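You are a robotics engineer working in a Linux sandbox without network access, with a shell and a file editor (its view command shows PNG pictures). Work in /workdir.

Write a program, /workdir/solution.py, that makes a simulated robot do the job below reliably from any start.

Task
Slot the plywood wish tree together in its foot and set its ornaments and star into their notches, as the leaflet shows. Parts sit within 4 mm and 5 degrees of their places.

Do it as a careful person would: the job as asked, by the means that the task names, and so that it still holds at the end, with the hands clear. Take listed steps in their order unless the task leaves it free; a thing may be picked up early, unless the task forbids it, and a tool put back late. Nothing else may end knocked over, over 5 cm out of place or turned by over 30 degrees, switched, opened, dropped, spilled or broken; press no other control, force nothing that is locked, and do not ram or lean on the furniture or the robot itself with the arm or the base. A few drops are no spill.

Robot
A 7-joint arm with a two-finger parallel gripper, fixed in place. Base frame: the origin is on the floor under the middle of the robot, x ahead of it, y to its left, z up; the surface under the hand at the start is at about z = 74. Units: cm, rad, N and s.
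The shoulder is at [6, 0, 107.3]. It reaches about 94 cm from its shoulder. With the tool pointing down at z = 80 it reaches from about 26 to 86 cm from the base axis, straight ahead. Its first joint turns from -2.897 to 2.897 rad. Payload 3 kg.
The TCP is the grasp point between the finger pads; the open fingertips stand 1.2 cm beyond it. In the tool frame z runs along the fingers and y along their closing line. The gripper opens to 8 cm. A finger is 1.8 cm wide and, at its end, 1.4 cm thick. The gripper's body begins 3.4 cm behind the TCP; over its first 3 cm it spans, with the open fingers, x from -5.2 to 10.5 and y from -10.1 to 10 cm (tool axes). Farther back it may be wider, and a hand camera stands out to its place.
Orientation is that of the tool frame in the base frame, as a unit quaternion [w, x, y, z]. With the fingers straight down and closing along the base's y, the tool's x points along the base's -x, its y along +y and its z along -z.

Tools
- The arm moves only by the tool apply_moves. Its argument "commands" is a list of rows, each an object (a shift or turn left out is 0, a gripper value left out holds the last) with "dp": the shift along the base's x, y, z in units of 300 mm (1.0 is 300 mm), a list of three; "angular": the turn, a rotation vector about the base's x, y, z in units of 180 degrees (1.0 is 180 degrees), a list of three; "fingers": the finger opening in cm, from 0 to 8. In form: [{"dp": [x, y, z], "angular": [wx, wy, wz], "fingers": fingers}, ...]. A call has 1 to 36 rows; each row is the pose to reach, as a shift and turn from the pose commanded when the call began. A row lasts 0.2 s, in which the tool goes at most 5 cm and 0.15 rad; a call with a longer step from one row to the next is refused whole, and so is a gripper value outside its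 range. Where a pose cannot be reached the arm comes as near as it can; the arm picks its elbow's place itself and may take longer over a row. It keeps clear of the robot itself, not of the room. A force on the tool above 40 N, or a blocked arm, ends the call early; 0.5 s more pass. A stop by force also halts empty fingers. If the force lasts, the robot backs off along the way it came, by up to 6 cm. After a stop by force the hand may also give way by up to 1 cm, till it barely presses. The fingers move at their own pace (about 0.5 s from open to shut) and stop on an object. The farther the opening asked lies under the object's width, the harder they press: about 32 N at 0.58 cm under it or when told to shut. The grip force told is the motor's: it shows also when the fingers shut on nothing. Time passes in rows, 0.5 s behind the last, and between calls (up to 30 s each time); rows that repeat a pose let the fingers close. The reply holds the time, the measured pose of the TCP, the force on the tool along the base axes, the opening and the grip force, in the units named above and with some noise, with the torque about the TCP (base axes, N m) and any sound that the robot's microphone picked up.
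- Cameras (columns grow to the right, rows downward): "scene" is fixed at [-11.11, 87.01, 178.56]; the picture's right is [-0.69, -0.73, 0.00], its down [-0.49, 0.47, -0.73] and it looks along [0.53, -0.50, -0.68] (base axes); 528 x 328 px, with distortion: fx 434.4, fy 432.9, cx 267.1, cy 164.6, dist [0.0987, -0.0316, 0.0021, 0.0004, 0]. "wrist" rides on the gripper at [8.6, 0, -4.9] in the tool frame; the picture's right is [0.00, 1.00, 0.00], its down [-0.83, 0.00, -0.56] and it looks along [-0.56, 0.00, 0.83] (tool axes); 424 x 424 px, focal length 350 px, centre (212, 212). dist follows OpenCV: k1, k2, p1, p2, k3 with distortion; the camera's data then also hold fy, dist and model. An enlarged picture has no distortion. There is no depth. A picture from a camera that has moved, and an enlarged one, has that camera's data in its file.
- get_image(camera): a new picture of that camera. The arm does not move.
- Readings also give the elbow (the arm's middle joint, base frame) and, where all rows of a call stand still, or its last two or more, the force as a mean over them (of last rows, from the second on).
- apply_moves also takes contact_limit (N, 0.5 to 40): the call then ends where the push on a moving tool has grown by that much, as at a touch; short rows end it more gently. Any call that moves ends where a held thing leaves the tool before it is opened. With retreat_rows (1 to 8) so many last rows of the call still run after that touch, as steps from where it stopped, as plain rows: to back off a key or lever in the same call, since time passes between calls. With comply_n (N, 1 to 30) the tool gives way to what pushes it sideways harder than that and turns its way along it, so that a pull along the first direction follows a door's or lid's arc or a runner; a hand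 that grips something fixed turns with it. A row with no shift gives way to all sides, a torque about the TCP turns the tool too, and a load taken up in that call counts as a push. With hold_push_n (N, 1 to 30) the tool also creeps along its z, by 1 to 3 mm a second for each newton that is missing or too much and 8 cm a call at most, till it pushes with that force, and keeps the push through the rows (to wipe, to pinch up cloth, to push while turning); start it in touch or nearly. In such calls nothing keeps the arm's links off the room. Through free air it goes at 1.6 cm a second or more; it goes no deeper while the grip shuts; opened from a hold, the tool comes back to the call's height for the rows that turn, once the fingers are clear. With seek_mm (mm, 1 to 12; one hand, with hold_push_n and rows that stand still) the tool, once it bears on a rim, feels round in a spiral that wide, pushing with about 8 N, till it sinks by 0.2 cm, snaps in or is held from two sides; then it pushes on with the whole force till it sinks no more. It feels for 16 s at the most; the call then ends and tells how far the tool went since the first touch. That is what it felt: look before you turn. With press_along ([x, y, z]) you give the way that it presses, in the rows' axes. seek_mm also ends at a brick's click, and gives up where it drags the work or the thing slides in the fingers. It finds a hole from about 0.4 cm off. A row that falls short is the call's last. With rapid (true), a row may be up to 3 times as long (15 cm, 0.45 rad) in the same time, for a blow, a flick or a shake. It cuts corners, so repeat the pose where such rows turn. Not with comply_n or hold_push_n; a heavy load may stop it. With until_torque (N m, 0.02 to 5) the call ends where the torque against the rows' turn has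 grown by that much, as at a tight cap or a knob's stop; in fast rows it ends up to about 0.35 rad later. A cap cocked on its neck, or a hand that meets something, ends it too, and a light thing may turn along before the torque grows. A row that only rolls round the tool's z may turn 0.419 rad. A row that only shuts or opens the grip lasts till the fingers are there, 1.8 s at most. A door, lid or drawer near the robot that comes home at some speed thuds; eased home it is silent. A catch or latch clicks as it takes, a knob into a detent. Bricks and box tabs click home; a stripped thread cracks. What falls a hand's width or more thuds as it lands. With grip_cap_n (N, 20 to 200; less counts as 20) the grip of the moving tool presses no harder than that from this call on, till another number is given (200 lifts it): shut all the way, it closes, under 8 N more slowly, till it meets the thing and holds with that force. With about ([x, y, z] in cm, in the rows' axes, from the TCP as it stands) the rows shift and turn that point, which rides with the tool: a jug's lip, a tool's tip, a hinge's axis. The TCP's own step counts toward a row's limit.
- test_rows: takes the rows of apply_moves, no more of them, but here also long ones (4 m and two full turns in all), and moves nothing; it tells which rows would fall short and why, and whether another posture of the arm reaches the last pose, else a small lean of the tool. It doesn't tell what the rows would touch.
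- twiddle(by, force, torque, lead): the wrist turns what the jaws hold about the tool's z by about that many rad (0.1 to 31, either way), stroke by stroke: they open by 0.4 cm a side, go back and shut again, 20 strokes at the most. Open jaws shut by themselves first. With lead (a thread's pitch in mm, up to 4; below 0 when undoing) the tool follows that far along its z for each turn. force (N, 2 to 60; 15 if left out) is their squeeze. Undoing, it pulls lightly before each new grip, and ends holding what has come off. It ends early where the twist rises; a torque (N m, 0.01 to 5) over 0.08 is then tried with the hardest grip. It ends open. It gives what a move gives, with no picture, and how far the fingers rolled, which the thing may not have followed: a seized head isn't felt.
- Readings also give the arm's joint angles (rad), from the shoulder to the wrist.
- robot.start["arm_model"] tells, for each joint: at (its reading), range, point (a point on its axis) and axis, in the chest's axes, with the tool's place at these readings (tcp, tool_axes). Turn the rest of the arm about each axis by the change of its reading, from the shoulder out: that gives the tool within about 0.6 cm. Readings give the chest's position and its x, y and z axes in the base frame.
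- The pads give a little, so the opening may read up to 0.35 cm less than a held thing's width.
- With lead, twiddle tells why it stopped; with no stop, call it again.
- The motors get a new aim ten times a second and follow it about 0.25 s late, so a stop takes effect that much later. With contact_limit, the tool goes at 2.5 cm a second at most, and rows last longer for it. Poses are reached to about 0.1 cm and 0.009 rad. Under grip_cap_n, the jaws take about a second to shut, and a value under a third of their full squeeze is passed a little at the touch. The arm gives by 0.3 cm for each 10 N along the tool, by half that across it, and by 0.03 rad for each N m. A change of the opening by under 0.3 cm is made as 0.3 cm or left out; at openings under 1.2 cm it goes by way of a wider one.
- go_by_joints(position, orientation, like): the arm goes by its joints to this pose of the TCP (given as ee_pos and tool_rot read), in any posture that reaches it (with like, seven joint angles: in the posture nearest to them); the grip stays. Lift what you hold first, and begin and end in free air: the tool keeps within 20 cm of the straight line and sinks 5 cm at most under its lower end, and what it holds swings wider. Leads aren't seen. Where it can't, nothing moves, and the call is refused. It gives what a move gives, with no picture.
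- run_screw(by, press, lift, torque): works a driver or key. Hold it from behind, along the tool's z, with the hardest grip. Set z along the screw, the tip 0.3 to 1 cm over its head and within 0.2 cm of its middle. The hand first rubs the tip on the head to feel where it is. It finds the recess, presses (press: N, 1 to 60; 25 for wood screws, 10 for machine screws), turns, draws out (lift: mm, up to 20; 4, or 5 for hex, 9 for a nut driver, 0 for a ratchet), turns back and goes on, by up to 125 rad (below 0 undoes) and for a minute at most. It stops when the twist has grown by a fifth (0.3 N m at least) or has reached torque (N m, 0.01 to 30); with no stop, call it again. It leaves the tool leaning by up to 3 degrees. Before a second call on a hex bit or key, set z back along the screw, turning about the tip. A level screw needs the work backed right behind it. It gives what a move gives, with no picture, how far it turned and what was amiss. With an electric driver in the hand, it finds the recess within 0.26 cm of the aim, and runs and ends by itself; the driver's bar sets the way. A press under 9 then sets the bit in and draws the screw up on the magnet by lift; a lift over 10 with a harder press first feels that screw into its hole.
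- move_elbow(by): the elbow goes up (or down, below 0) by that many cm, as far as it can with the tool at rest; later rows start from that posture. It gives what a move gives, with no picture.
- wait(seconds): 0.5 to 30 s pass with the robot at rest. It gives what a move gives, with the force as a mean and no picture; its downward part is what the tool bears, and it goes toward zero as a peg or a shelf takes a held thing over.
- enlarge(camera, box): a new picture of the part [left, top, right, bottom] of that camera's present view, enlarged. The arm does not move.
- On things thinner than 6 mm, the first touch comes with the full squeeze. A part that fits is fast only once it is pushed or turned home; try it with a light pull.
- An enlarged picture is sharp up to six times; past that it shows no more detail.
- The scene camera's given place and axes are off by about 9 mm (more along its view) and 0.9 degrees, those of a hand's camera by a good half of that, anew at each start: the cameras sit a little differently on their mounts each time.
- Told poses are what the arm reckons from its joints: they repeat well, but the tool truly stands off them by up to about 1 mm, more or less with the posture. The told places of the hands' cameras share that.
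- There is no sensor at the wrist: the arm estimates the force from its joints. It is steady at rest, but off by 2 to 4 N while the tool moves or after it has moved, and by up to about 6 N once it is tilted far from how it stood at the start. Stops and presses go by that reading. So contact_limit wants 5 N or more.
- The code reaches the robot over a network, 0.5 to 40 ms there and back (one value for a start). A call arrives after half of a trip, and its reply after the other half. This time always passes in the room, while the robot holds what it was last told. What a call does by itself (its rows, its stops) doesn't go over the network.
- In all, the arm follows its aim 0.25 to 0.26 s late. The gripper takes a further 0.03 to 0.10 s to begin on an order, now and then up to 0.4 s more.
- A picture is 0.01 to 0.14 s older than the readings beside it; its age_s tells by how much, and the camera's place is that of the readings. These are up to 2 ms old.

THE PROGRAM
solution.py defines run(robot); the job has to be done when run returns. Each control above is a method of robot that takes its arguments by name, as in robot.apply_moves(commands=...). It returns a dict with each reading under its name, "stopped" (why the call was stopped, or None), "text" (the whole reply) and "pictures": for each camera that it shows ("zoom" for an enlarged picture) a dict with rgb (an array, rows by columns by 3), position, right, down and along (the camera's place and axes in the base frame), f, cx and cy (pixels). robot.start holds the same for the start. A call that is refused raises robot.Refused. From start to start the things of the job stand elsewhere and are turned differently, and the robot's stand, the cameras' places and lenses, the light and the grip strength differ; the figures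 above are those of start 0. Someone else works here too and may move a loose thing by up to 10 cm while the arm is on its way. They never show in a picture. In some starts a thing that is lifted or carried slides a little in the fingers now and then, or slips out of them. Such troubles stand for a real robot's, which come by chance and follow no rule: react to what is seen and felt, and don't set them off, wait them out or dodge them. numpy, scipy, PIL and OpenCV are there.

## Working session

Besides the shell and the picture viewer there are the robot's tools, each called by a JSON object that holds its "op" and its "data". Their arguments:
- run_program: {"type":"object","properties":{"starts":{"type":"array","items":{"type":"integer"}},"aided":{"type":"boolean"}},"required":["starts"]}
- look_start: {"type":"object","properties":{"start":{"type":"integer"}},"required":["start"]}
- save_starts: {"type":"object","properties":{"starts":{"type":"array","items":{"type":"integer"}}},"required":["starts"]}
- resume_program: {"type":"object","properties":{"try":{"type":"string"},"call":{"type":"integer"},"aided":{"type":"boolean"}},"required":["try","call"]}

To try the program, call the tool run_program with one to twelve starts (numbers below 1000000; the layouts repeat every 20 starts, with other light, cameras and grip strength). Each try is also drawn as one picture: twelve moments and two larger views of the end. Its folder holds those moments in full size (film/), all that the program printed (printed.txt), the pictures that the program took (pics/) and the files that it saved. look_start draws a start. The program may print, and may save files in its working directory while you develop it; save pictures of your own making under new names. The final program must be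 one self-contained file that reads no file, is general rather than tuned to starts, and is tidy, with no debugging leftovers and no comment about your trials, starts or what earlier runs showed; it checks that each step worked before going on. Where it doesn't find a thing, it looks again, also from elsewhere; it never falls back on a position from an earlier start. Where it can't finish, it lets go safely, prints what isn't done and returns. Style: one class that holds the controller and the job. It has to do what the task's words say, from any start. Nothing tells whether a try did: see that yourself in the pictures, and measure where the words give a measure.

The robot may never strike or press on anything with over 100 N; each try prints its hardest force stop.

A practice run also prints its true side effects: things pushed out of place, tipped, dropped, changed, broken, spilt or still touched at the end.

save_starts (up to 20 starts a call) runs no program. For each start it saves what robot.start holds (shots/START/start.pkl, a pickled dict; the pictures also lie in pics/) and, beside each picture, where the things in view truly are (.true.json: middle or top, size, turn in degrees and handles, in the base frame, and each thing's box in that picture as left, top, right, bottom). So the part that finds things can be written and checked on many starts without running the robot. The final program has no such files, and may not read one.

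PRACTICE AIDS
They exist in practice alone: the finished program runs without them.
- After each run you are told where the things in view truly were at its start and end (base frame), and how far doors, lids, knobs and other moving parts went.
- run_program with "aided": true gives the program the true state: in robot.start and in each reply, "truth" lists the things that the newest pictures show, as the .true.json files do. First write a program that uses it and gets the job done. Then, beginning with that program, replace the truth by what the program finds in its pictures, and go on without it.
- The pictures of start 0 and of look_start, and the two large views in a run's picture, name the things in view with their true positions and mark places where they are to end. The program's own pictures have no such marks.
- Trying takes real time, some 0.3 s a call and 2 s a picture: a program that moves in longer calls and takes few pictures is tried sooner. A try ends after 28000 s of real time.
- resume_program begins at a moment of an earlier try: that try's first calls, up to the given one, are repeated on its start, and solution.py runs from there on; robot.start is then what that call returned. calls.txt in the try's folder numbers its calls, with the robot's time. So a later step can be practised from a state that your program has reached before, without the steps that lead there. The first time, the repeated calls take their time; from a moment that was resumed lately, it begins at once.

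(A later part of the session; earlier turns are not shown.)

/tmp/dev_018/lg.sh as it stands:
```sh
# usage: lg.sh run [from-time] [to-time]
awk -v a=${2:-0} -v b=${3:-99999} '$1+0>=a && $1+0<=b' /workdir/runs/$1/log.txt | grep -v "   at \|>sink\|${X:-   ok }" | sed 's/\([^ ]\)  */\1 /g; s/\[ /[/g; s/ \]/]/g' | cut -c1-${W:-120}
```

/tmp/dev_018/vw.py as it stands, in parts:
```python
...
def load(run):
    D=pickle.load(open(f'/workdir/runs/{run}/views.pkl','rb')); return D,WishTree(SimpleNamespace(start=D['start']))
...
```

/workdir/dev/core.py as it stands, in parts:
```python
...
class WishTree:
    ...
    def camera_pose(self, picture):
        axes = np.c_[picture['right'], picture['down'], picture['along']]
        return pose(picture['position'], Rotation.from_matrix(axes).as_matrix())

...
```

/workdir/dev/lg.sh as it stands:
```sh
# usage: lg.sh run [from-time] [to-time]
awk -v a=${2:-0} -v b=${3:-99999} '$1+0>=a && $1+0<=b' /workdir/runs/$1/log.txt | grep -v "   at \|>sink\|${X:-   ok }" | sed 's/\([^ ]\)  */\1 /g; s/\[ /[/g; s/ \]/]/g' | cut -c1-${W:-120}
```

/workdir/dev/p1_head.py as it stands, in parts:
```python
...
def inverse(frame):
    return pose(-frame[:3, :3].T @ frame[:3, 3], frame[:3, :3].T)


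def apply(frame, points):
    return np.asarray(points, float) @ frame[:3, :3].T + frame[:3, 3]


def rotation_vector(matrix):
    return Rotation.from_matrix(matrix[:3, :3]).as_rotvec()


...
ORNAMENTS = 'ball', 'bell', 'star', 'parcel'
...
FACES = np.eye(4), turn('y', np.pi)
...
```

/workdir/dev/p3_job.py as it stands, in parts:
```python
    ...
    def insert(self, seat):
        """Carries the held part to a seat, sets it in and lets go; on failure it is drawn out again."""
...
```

```bash
cd /workdir; cat > dev/bias.py <<'E'
import sys,glob; sys.path.insert(0,'/workdir/dev')
from vw import *
for f in sorted(sum((glob.glob(f'/workdir/runs/{p}*') for p in sys.argv[1:]),[])):
    run=f.split('/')[-1]; D,w=load(run); prev=None
    for n,e in enumerate(D['views']):
        g=[g[0] for g in e['fits'] if len(g)==1 and g[0][0] in ORNAMENTS]
        if not g or e['width']>6 : continue
        k,p=g[-1]; foot=[q for kk,q in e['things'] if kk=='foot'][0]
        tool=w.camera_pose(e['pic'])@inverse(w.camera_in_tool); ih=inverse(tool)@p
        for s in w.seats:
            pl=foot@s.offset; pl=pl@FACES[int(pl[:3,0]@p[:3,0]<0)]; off=inverse(pl)@p
            if s.kind==k and np.linalg.norm(off[:3,3])<0.6:
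                pre=inverse(pl)@tool@prev
                print(run[-3:],k[:4],'%.1f'%e['width'],'post',apply(off,(0,1.6,0))-(0,1.6,0),np.degrees(rotation_vector(off)).round(1),'pre',apply(pre,(0,1.6,0))-(0,1.6,0))
        prev=ih
E
python3 dev/bias.py 019 | sort -k2,3 | sed 's/  */ /g'
```

```text
100 ball 0.9 post [ 0.07 0.1 -0.01] [-1.2 -0.6 1.2] pre [0.07 0.14 0.05]
100 ball 0.9 post [0.1 0.07 0.02] [-1.1 -0.1 0.7] pre [0.1 0.1 0.07]
101 ball 0.9 post [ 0.1 0.1 -0.01] [-1. 0.5 0.4] pre [ 0.09 0.1 -0.04]
102 ball 0.9 post [0.01 0.04 0.13] [-0.3 0.5 -0.6] pre [0.01 0.05 0.16]
103 ball 0.9 post [-0.08 0.02 -0.03] [-1.1 -0.4 1.3] pre [-0.08 0.05 0.03]
105 ball 0.9 post [ 0.04 0.02 -0.07] [-0.3 0. -0.3] pre [ 0.04 0.04 -0.04]
105 ball 0.9 post [-0.15 0.03 -0.01] [-0.2 0.5 -1.3] pre [-0.13 0.05 0.01]
106 ball 0.9 post [-0.01 0.08 -0.09] [-0.7 -0.4 1.4] pre [-0.02 0.11 -0.05]
107 ball 0.9 post [0.11 0.06 0.01] [-0.7 -1.2 1.9] pre [0.12 0.07 0.04]
108 ball 0.9 post [-0.08 0.08 -0.07] [-0.7 -0.1 -0.4] pre [-0.07 0.1 -0.03]
110 ball 0.9 post [ 0.05 0.07 -0.01] [-0.4 -0.5 0.9] pre [0.05 0.09 0.01]
111 ball 0.9 post [-0.03 0.06 0.06] [-0.3 -0. 0.9] pre [-0.04 0.07 0.08]
111 ball 0.9 post [0.13 0.12 0.02] [-0.3 0. 0.7] pre [0.15 0.12 0.02]
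101 ball 4.1 post [-0.08 0.17 -0. ] [ 1.4 -0.1 -0. ] pre [-0.08 0.17 0.02]
102 ball 4.1 post [0.02 0.03 0.07] [ 1.6 -0. -0.1] pre [0.03 0.02 0.1 ]
106 ball 4.1 post [0.08 0.17 0.05] [3.1 0.2 0.4] pre [0.07 0.17 0.07]
107 ball 4.1 post [0.16 0. 0.16] [ 1.7 -0.3 -0. ] pre [ 0.16 -0. 0.18]
108 ball 4.1 post [-0.11 0.15 -0.1 ] [12.3 2.1 -1.1] pre [-0.11 0.17 -0.04]
108 ball 4.1 post [-0.11 0.19 -0.03] [ 0.8 -0. 0.1] pre [-0.11 0.19 -0.03]
110 ball 4.1 post [ 0.04 0.05 -0.03] [1.5 0.1 0.3] pre [ 0.04 0.05 -0.01]
100 bell 0.7 post [ 0. 0.09 -0.05] [ 0.1 -0.1 0.1] pre [ 0. 0.1 -0.02]
100 bell 0.7 post [0.03 0.1 0. ] [-0.8 0.1 -0. ] pre [0.03 0.12 0.05]
101 bell 0.7 post [0.06 0.09 0.02] [-0.7 -0.3 0.1] pre [0.05 0.11 0.06]
102 bell 0.7 post [-0.03 0.03 -0.03] [-1. 0.2 -0.1] pre [-0.03 0.05 0.02]
103 bell 0.7 post [-0.08 0.07 0.05] [-3.4 -0.3 0.5] pre [-0.1 0.08 -0.08]
105 bell 0.7 post [-0.01 0. 0.11] [-0. -0.1 0.1] pre [-0.02 0.01 0.14]
106 bell 0.7 post [ 0.07 0.09 -0.12] [-0.5 -0. -0.3] pre [ 0.07 0.1 -0.08]
107 bell 0.7 post [-0.07 -0.01 -0.01] [-0.7 -0. -0.1] pre [-0.07 0.01 0.04]
111 bell 0.7 post [0.18 0.08 0.04] [-0. -0.2 0. ] pre [0.17 0.09 0.06]
101 bell 2.7 post [ 0.06 -0.49 0.28] [ 3.7 -0.2 0.1] pre [ 0.23 0.22 -0.97]
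106 bell 2.9 post [0.08 0.18 0.04] [ 0.7 0.1 -0. ] pre [0.08 0.18 0.07]
108 bell 2.9 post [-0.13 0.14 -0.11] [ 0.1 -0. -0.1] pre [-0.12 0.13 -0.09]
102 bell 3.0 post [ 0.02 0.1 -0.11] [ 0.6 0. -0.2] pre [ 0.03 0.1 -0.09]
105 bell 3.0 post [-0.14 0.07 -0.01] [ 0.6 -0.1 0.1] pre [-0.14 0.07 -0.01]
107 bell 3.1 post [-0.01 0.03 -0.06] [ 0.1 -0. 0.1] pre [-0.01 0.03 -0.04]
108 bell 3.1 post [0.01 0.11 0.02] [ 0.3 -0.3 0. ] pre [0.01 0.11 0.04]
110 bell 3.1 post [ 0.01 0.04 -0.05] [ 0.9 -0.4 0.2] pre [ 0.01 0.03 -0.05]
111 bell 3.1 post [ 0.08 0.08 -0.02] [ 0.4 -0.1 -0.1] pre [ 0.08 0.07 -0.01]
100 parc 3.3 post [-0.03 0.13 -0.03] [ 0.5 0.1 -0.1] pre [-0.03 0.13 -0.04]
100 parc 3.3 post [0.08 0.11 0.11] [0.3 0. 0.2] pre [0.08 0.11 0.11]
102 parc 3.3 post [-0.05 0.06 0.11] [0.4 0.1 0. ] pre [-0.05 0.06 0.1 ]
102 parc 3.3 post [-0.12 0.06 -0.04] [-0.5 -0.2 0.1] pre [-0.12 0.07 -0.03]
105 parc 3.3 post [-0.08 -0.01 0.07] [0.3 0. 0.1] pre [-0.07 -0.02 0.06]
105 parc 3.3 post [-0.2 0.04 -0.08] [ 0.5 -0.3 0.3] pre [-0.2 0.04 -0.08]
107 parc 3.3 post [-0.12 0.02 0.02] [-0.3 -0.1 0.2] pre [-0.12 0.02 0.02]
107 parc 3.3 post [0.08 0.06 0.03] [-0.1 0.2 -0.2] pre [0.08 0.06 0.03]
108 parc 3.3 post [ 0.03 0.07 -0.05] [-0.1 0.2 -0. ] pre [ 0.03 0.07 -0.05]
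108 parc 3.3 post [ 0.03 0.08 -0.05] [-0.1 0.3 -0. ] pre [ 0.03 0.08 -0.05]
108 parc 3.3 post [ 0.03 0.08 -0.05] [-0.1 0.3 -0. ] pre [ 0.03 0.08 -0.05]
108 parc 3.3 post [-0.03 0.07 0. ] [ 1.2 -0.2 -0.4] pre [-0.03 0.06 -0.03]
111 parc 3.3 post [ 0.14 0.07 -0.1 ] [-0.2 0.4 -0.2] pre [ 0.13 0.07 -0.09]
111 parc 3.3 post [0.11 0.03 0.14] [0.3 0.2 0.2] pre [0.11 0.03 0.14]
101 parc 3.4 post [-0.13 0.1 0.02] [ 0.2 0.2 -0.1] pre [-0.13 0.09 0.02]
100 star 5.7 post [-0.02 0.11 0. ] [-0.3 0.1 0.1] pre [-0.02 0.11 -0.01]
105 star 5.7 post [-0.01 0.13 0.04] [0.3 0.1 0.2] pre [-0.01 0.13 0.04]
102 star 5.8 post [ 0.06 0.16 -0.03] [-0.2 0.2 -0.1] pre [ 0.06 0.17 -0.02]
107 star 5.8 post [0.04 0.13 0.02] [ 0. -0.2 0. ] pre [0.04 0.13 0.03]
111 star 5.8 post [0.15 0.09 0.01] [0.1 0.1 0.2] pre [0.15 0.09 0.02]
```

```bash
cd /workdir; for s in 103 105 108 110; do grep -B7 "!! .*\(slipped\|left the tool\|not seen\|force\)" runs/019_start$s/log.txt | grep " at \|!!\|fit\|ok" | sed 's/e \[.*F/F/; s/q \[.*\]//; s/\([^ ]\)  */\1 /g; s/\[ /[/g' | cut -c1-100 | awk -v s=$s '/!!/{for(i=n-3;i<=n;i++)print s,a[i]; print s,$0; n=0; next}{a[++n]=$0}'; done
```

```text
103  184 at [52.46 42.13 77.58] F [2.1, -1.9, 5.9] w 2.96 
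103  187 at [52.4 42.1 79.86] F [-0.8, -0.3, 0.6] w 2.96 
103  187 ok bell v40 0.98 [52.52 42.04 76.99] d0.10 r1.6
103  189 at [52.4 42.02 87.92] F [1.7, -1.1, 1.2] w 0.0 stopped in row 4: the held thing left the tool; 
103  189 !! insert the bell slipped out of the fingers
105  182 at [50.12 29.86 77.28] F [-0.9, 0.5, 3.3] w 3.08 
105  184 at [50.13 29.91 79.73] F [1.1, 0.3, 1.2] w 3.08 
105  184 fit bell v39 1.00 [50.3 29.83 77.08] d0.06 r2.5
105  191 at [66.91 4.08 85.34] F [0.8, 1.7, 1.0] w 0.0 stopped in row 11: the held thing left the tool; 
105  191 !! insert the bell slipped out of the fingers
105  235 at [50.83 -8.1 82.6 ] F [0.4, 1.9, -0.1] w 2.2 
105  237 at [51.35 -8.07 80.89] F [-0.5, 0.4, 0.8] w 2.2 
105  238 at [51.73 -8.03 79.78] F [-2.5, 1.0, 1.9] w 2.2 
105  239 at [51.68 -8.02 79.86] F [-0.6, 0.8, -0.9] w 1.67 stopped in row 1: the force on the tool passe
105  239 !! pick stopped in row 1: the force on the tool passed its limit at 40 N (the readings are from
108  283 at [31.95 56.81 83.47] F [0.5, 0.0, -1.1] w 2.94 
108  284 at [31.95 56.81 83.19] F [1.1, 0.5, -1.6] w 2.94 
108  285 at [31.95 56.81 82.95] F [1.3, 0.1, -0.5] w 2.94 
108  286 at [31.97 56.79 83.22] F [0.8, -0.8, 4.7] w 0.68 stopped in row 3: the held thing left the tool
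108  286 !! sink stopped in row 3: the held thing left the tool; the commanded pose is now the measured 
108  366 at [52.84 32.89 78.05] F [0.4, -0.4, 0.5] w 4.56 
108  368 at [53.28 33.2 77.09] F [-0.7, -2.3, 1.3] w 4.56 
108  369 at [53.28 33.22 77.13] F [-0.6, -1.4, 1.7] w 3.07 
108  371 at [53.28 33.24 79.43] F [1.3, 0.7, -0.8] w 0.0 stopped in row 7: the held thing left the tool;
108  371 !! pick the bell slipped out of the fingers
108  688 fit parcel v133 0.60 [40.68 48.16 77.28] d0.09 r1.5
108  688 fit parcel v135 0.60 [40.69 48.15 77.28] d0.05 r1.7
108  688 fit parcel v137 0.60 [40.7 48.16 77.28] d0.04 r3.6
108  694 at [40.68 48. 91.96] F [1.4, 0.2, -2.2] w 0.0 stopped in row 5: the held thing left the tool; t
108  694 !! insert the parcel slipped out of the fingers
108  939 at [42.64 61.2 86.22] F [-2.3, 1.4, -0.5] w 3.29 
108  939 fit parcel v178 0.00 [41.63 61.86 84.03] d0.00 r0.0
108  939 fit parcel v180 0.00 [41.63 61.86 84.04] d0.00 r0.0
108  939 fit parcel v182 0.00 [41.63 61.86 84.04] d0.00 r0.0
108  939 !! enter the parcel is not seen in the fingers
110  182 at [54.41 33.9 77.29] F [0.8, -0.8, 2.3] w 3.07 
110  185 at [54.4 33.86 79.77] F [0.7, -0.8, -0.3] w 3.07 
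110  185 ok bell v40 1.00 [54.38 34.07 77.15] d0.12 r1.5
110  187 at [47.34 45.83 84.43] F [1.2, -0.5, 0.6] w 0.0 stopped in row 8: the held thing left the tool;
110  187 !! insert the bell slipped out of the fingers
```

```bash
cd /workdir; f(){ awk -v a=$2 -v b=$3 '$1+0>=a && $1+0<=b' runs/$1/log.txt | sed 's/\([^ ]\)  */\1 /g; s/\[ /[/g; s/q \[.*\]//' | cut -c1-100; }; f 019_start103 526 543; python3 dev/vw.py 019_start103 48 97 99 112 019_start108:133 019_start106:93 019_start108:178 019_start110:44
```

```text
 532 at [58.01 35.85 78.63] e [-0.02 0.04 -0.03] [-2 -4 4] F [0.0, -2.3, 1.7] w 4.08  
 532 ok bell v97 1.00 [55.56 39.8 74.34] d0.09 r0.2
 533 at [57.75 36.38 77.88] e [-0.01 0.05 -0.07] [-3 -4 0] F [-0.7, -1.9, 2.5] w 4.08 
 535 at [57.2 37.32 76.54] e [0.06 0.02 -0.03] [-3 -4 0] F [1.2, -2.6, 2.6] w 4.08 
 537 at [56.85 37.87 75.53] e [0.18 -0.07 0.18] [0 2 1] F [2.2, -4.4, 7.7] w 4.04 
 538 at [56.68 37.91 75.55] e [0.01 -0.03 -0.04] [1 2 2] F [-0.2, -3.2, 3.2] w 4.08 
 539 at [56.67 37.92 75.55] e [-0. -0.02 -0.04] [1 2 2] F [2.7, -1.8, 2.8] w 0.0 
 541 at [56.67 37.92 75.55] e [-0. -0.02 -0.04] [1 2 2] F [2.6, -1.8, 2.8] w 4.0 
 543 at [58.03 35.8 78.6 ] e [-0.01 0.03 -0.05] [3 1 2] F [-0.1, -1.1, 1.3] w 4.0  
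 543 !! pick the fingers did not close on the bell as they should
 543 >search 
```

View /workdir/dev/m.png

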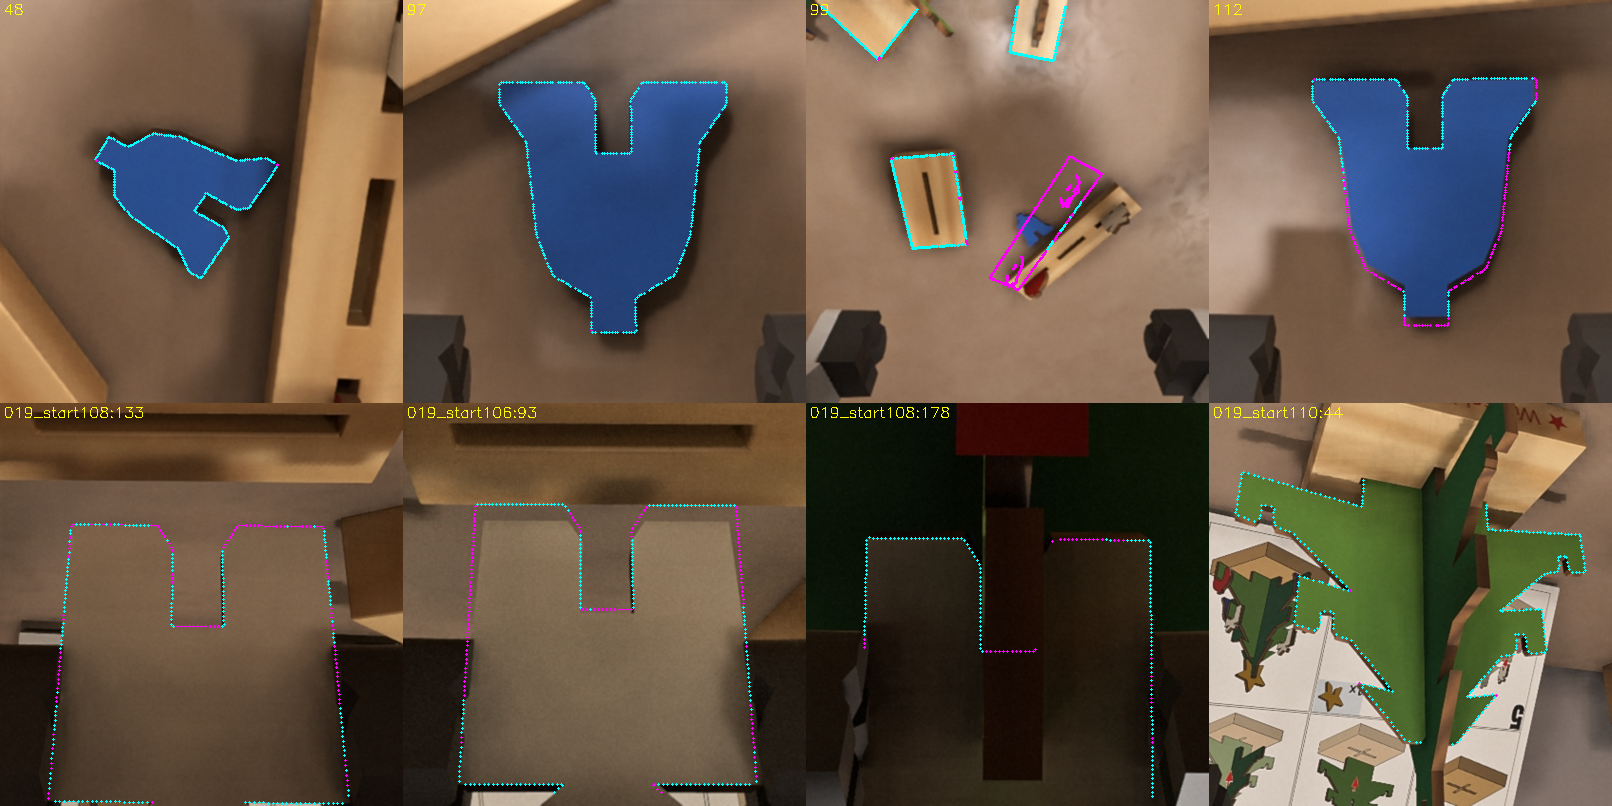

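```bash
cd /workdir; W=100 sh dev/lg.sh 019_start108 694 1100 | grep -v "check_seat\|>enter\|<enter" | head -48; W=100 sh dev/lg.sh 019_start110 187 250 | head -9;  W=100 sh dev/lg.sh 019_start105 191 240 | head -12
```

```text
 694 !! insert the parcel slipped out of the fingers
 694 >find_tree
 740 >search 
 756 detect parcel v154 0.98 [39.49 46.94 76.32]
 756 >examine parcel
 766 fit parcel v155 1.00 [39.74 46.93 75.92] d0.43 r1.4
 766 fit parcel v155 0.00 [41.07 51.94 79.11] d0.00 r0.0
 766 >pick parcel w3.4/25 
 779 fit parcel v158 0.71 [16.44 68.22 77.16] d0.06 r0.4
 779 >insert parcel
 803 <sink x 0.05 z 0.02 yaw -0.004 h 0.01 aim [0. 0.]
 811 >pick parcel w4.3/90 
 826 >put_down
 850 <sink x -0.00 z 0.08 yaw -0.003 h 0.08 aim [-0.04 14.08]
 853 >turn_tree -2.09
 871 fit foot+ v170 0.69 [37.03 64.81 75.23] d0.07 r0.3
 896 fit foot+ v171 0.75 [37.01 64.74 75.37] d0.16 r2.3
 896 <turn_tree 1.0
 896 >pick parcel w3.4/50 
 914 fit parcel v173 0.87 [34.86 45.15 76.96] d0.26 r1.0
 914 >insert parcel
 939 <sink x 0.05 z 0.04 yaw 0.005 h -0.00 aim [0. 0.]
 939 fit parcel v178 0.00 [41.63 61.86 84.03] d0.00 r0.0
 939 fit parcel v180 0.00 [41.63 61.86 84.04] d0.00 r0.0
 939 fit parcel v182 0.00 [41.63 61.86 84.04] d0.00 r0.0
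 939 !! enter the parcel is not seen in the fingers
 943 >put_down
 964 <sink x 0.02 z 0.16 yaw 0.001 h 0.16 aim [-2.78 7.19]
 969 >find_tree
 984 fit foot+ v184 0.69 [36.92 64.78 75.35] d0.15 r0.8
 988 >pick parcel w3.4/50 
1001 fit parcel v186 0.00 [46.11 55.53 74.23] d0.00 r0.0
1001 !! pick the parcel is not where it was
1001 >search 
1029 detect parcel v189 0.98 [45.76 55.48 74.75]
1029 >examine parcel
1039 fit parcel v190 0.84 [46.05 55.47 74.25] d0.54 r1.2
1039 fit parcel v190 0.00 [42.41 58.31 77.29] d0.00 r0.0
1039 >pick parcel w3.4/50 
1056 fit parcel v192 0.00 [46.05 55.47 74.23] d0.00 r0.0
1056 !! pick the parcel is not where it was
1056 >search 
1073 >examine parcel
1080 fit parcel v194 0.00 [33.03 53.93 80.66] d0.00 r0.0
1092 detect parcel v197 0.99 [45.79 55.45 74.66]
1092 >examine parcel
 187 !! insert the bell slipped out of the fingers
 187 >find_tree
 196 >check_seat light
 199 >check_seat dark
 206 >search 
 212 detect bell v47 0.96 [45.45 40.8 76.18]
 212 >examine bell
 219 detect bell v48 0.98 [45.55 40.92 75.79]
 219 detect bell v49 0.99 [45.53 41.01 75.73]
 191 !! insert the bell slipped out of the fingers
 191 >find_tree
 200 >check_seat light
 204 >check_seat dark
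 209 >search 
 209 >search_seat bell
 216 fit bell v46 0.00 [66.94 4.19 78.15] d0.00 r0.0
 216 fit bell v46 0.00 [66.94 4.19 79.55] d0.00 r0.0
 216 fit bell v46 0.00 [66.94 4.19 80.95] d0.00 r0.0
 221 detect bell v47 0.91 [53.71 1.57 76.65]
 221 >examine bell
 228 detect bell v48 0.96 [53.8 1.49 75.89]
```

```bash
cd /workdir; python3 dev/vw.py x 019_start108:154 019_start108:155 019_start108:172 019_start108:186 019_start108:190 019_start110:47 019_start110:48 019_start105:47
```

```text
(no output)
```

View /workdir/dev/m.png

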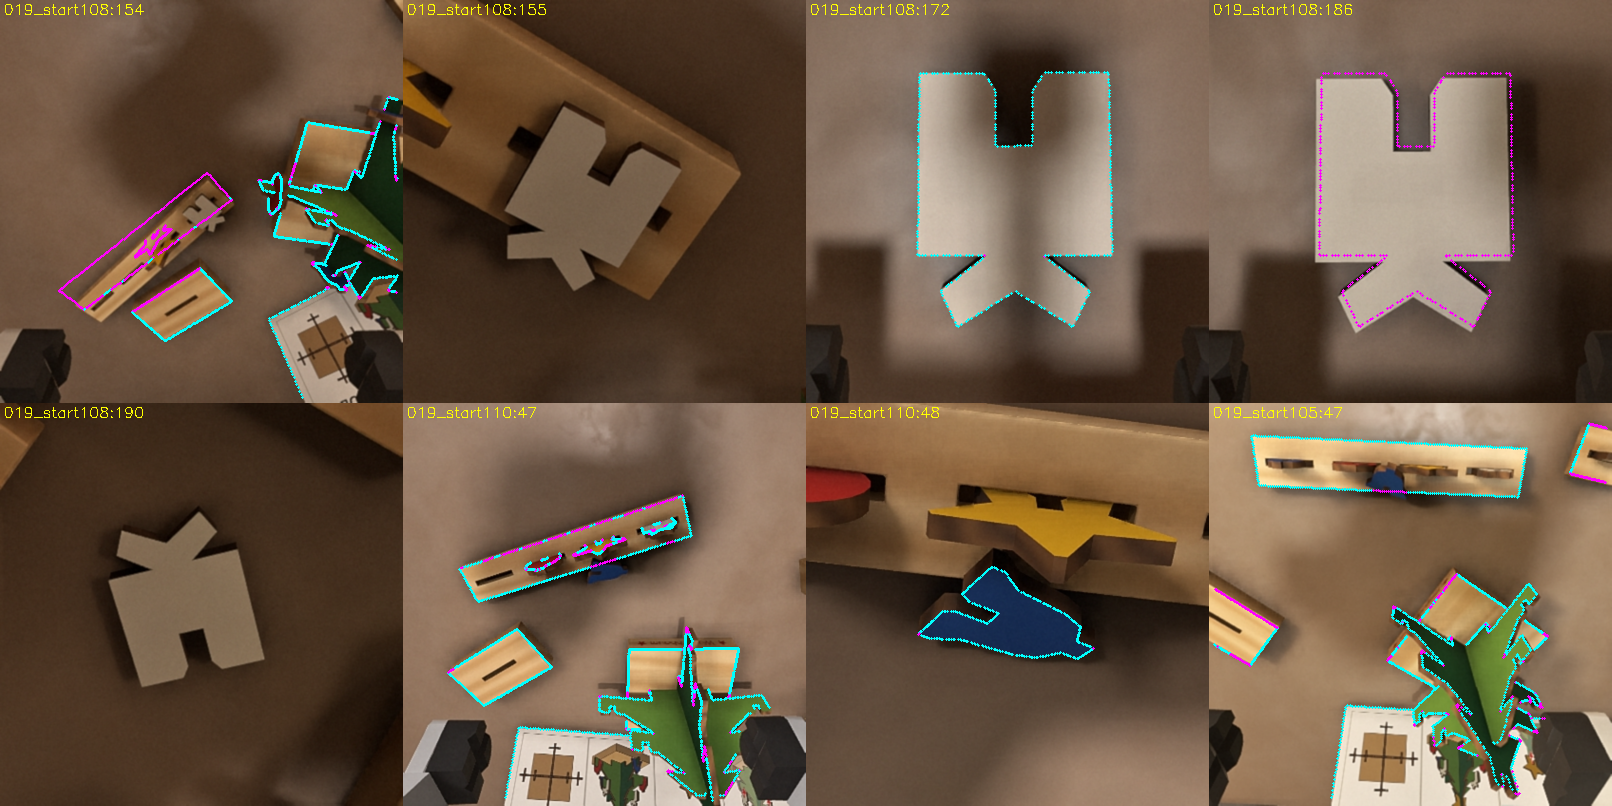

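```bash
cd /workdir; python3 - <<'E'
import json,glob
d=json.load(open('shots/1/pics/000_scene.true.json')); print(type(d), (list(d.items()) if isinstance(d,dict) else d)[:2])
for n in range(20):
    names=[]
    for f in glob.glob(f'shots/{n}/pics/*scene.true.json'):
        d=json.load(open(f)); names=[t['name'] if 'name' in t else str(t) for t in (d if isinstance(d,list) else d.get('things'))]
    print(n,len(names),end='; ')
print(names)
E
nproc; sed -n 1,25p dev/t3.py
```

```text
<class 'dict'> [('time_s', 0.0), ('things', [{'name': 'tree foot', 'centre': [52.7, 23.5, 75.3], 'size': [14.0, 14.0, 2.6], 'yaw': 82.0, 'tilt': 0, 'foot_top_z': [74.0, 76.6], 'box': [243, 199, 332, 269]}, {'name': 'light green tree panel', 'centre': [72.8, 51.0, 83.1], 'size': [21.6, 0.6, 16.6], 'yaw': -116.0, 'tilt': 0, 'foot_top_z': [74.8, 91.4], 'box': [65, 169, 178, 233]}, {'name': 'dark green tree panel', 'centre': [65.9, 8.3, 84.9], 'size': [21.6, 0.6, 20.3], 'yaw': -88.0, 'tilt': 0, 'foot_top_z': [74.8, 95.1], 'box': [266, 106, 333, 187]}, {'name': 'ball ornament', 'centre': [59.7, 56.3, 76.9], 'size': [4.2, 0.6, 4.5], 'yaw': -94.0, 'tilt': 0, 'foot_top_z': [74.7, 79.2], 'box': [112, 267, 136, 288]}, {'name': 'bell ornament', 'centre': [59.3, 49.8, 76.9], 'size': [4.2, 0.6, 4.5], 'yaw': -94.0, 'tilt': 0, 'foot_top_z': [74.7, 79.2], 'box': [149, 252, 169, 273]}, {'name': 'parcel ornament', 'centre': [58.9, 43.2, 76.9], 'size': [3.4, 0.6, 4.4], 'yaw': -94.0, 'tilt': 0, 'foot_top_z': [74.7, 79.1], 'box': [181, 238, 199, 258]}, {'name': 'parcel ornament', 'centre': [55.1, 9.3, 76.9], 'size': [3.4, 0.6, 4.4], 'yaw': -99.0, 'tilt': 0, 'foot_top_z': [74.7, 79.1], 'box': [320, 186, 334, 203]}, {'name': 'star ornament', 'centre': [54.1, 2.8, 77.4], 'size': [5.9, 0.6, 5.5], 'yaw': -99.0, 'tilt':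 0, 'foot_top_z': [74.7, 80.2], 'box': [340, 176, 362, 196]}, {'name': 'ball ornament', 'centre': [53.0, -3.8, 76.9], 'size': [4.2, 0.6, 4.5], 'yaw': -99.0, 'tilt': 0, 'foot_top_z': [74.7, 79.2], 'box': [364, 171, 380, 187]}, {'name': 'bell ornament', 'centre': [52.0, -10.3, 76.9], 'size': [4.2, 0.6, 4.5], 'yaw': -99.0, 'tilt': 0, 'foot_top_z': [74.7, 79.2], 'box': [386, 165, 400, 180]}, {'name': 'ornament holder', 'centre': [53.6, -0.5, 74.8], 'size': [26.4, 4.5, 1.6], 'yaw': -99.0, 'tilt': 0, 'foot_top_z': [74.0, 75.6], 'box': [310, 172, 409, 215]}, {'name': 'panel holder', 'centre': [65.9, 8.3, 75.2], 'size': [12.0, 7.0, 2.4], 'yaw': -88.0, 'tilt': 0, 'foot_top_z': [74.0, 76.4], 'box': [274, 163, 328, 198]}])]
0 12; 1 12; 2 12; 3 12; 4 11; 5 12; 6 11; 7 12; 8 11; 9 10; 10 13; 11 11; 12 12; 13 10; 14 11; 15 11; 16 12; 17 12; 18 13; 19 12; ['tree foot', 'light green tree panel', 'dark green tree panel', 'ball ornament', 'bell ornament', 'parcel ornament', 'parcel ornament', 'star ornament', 'ball ornament', 'bell ornament', 'ornament holder', 'panel holder']
2
exec(open('dev/off.py').read())
for k in (0,1,4,6,7,9,11,15):
    D=pickle.load(open(f'runs/012_start{k}/log.pkl','rb')); v=mk(D['start']); W=[v.make_view(half(e['pic'])) for e in D['log'][:3]]; tint(v,W)
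    C=[v.make_view(e['pic']) for e in D['log'][3:]]
    t,r,Q=calib(v,C,D['truth'][0]); out=[]
    for kind,i,w in (('light',1,2),('dark',2,0),('foot',0,1)):
        u=thing(kind,standing(D['truth'][i]) if i else t.pose); q=v.fit([u],[v.make_view(D['log'][w]['pic'])],FREE); out.append('%s %.2f %s z%.2f'%(kind,q,err(u,D['truth']),u.pose[2,3]))
    print(k,'%.2f %.2f'%(r,min(Q)),err(t,D['truth']),'z %.2f'%t.pose[2,3],v.camera_error[:3,3],rotation_vector(v.camera_error),*out)
```

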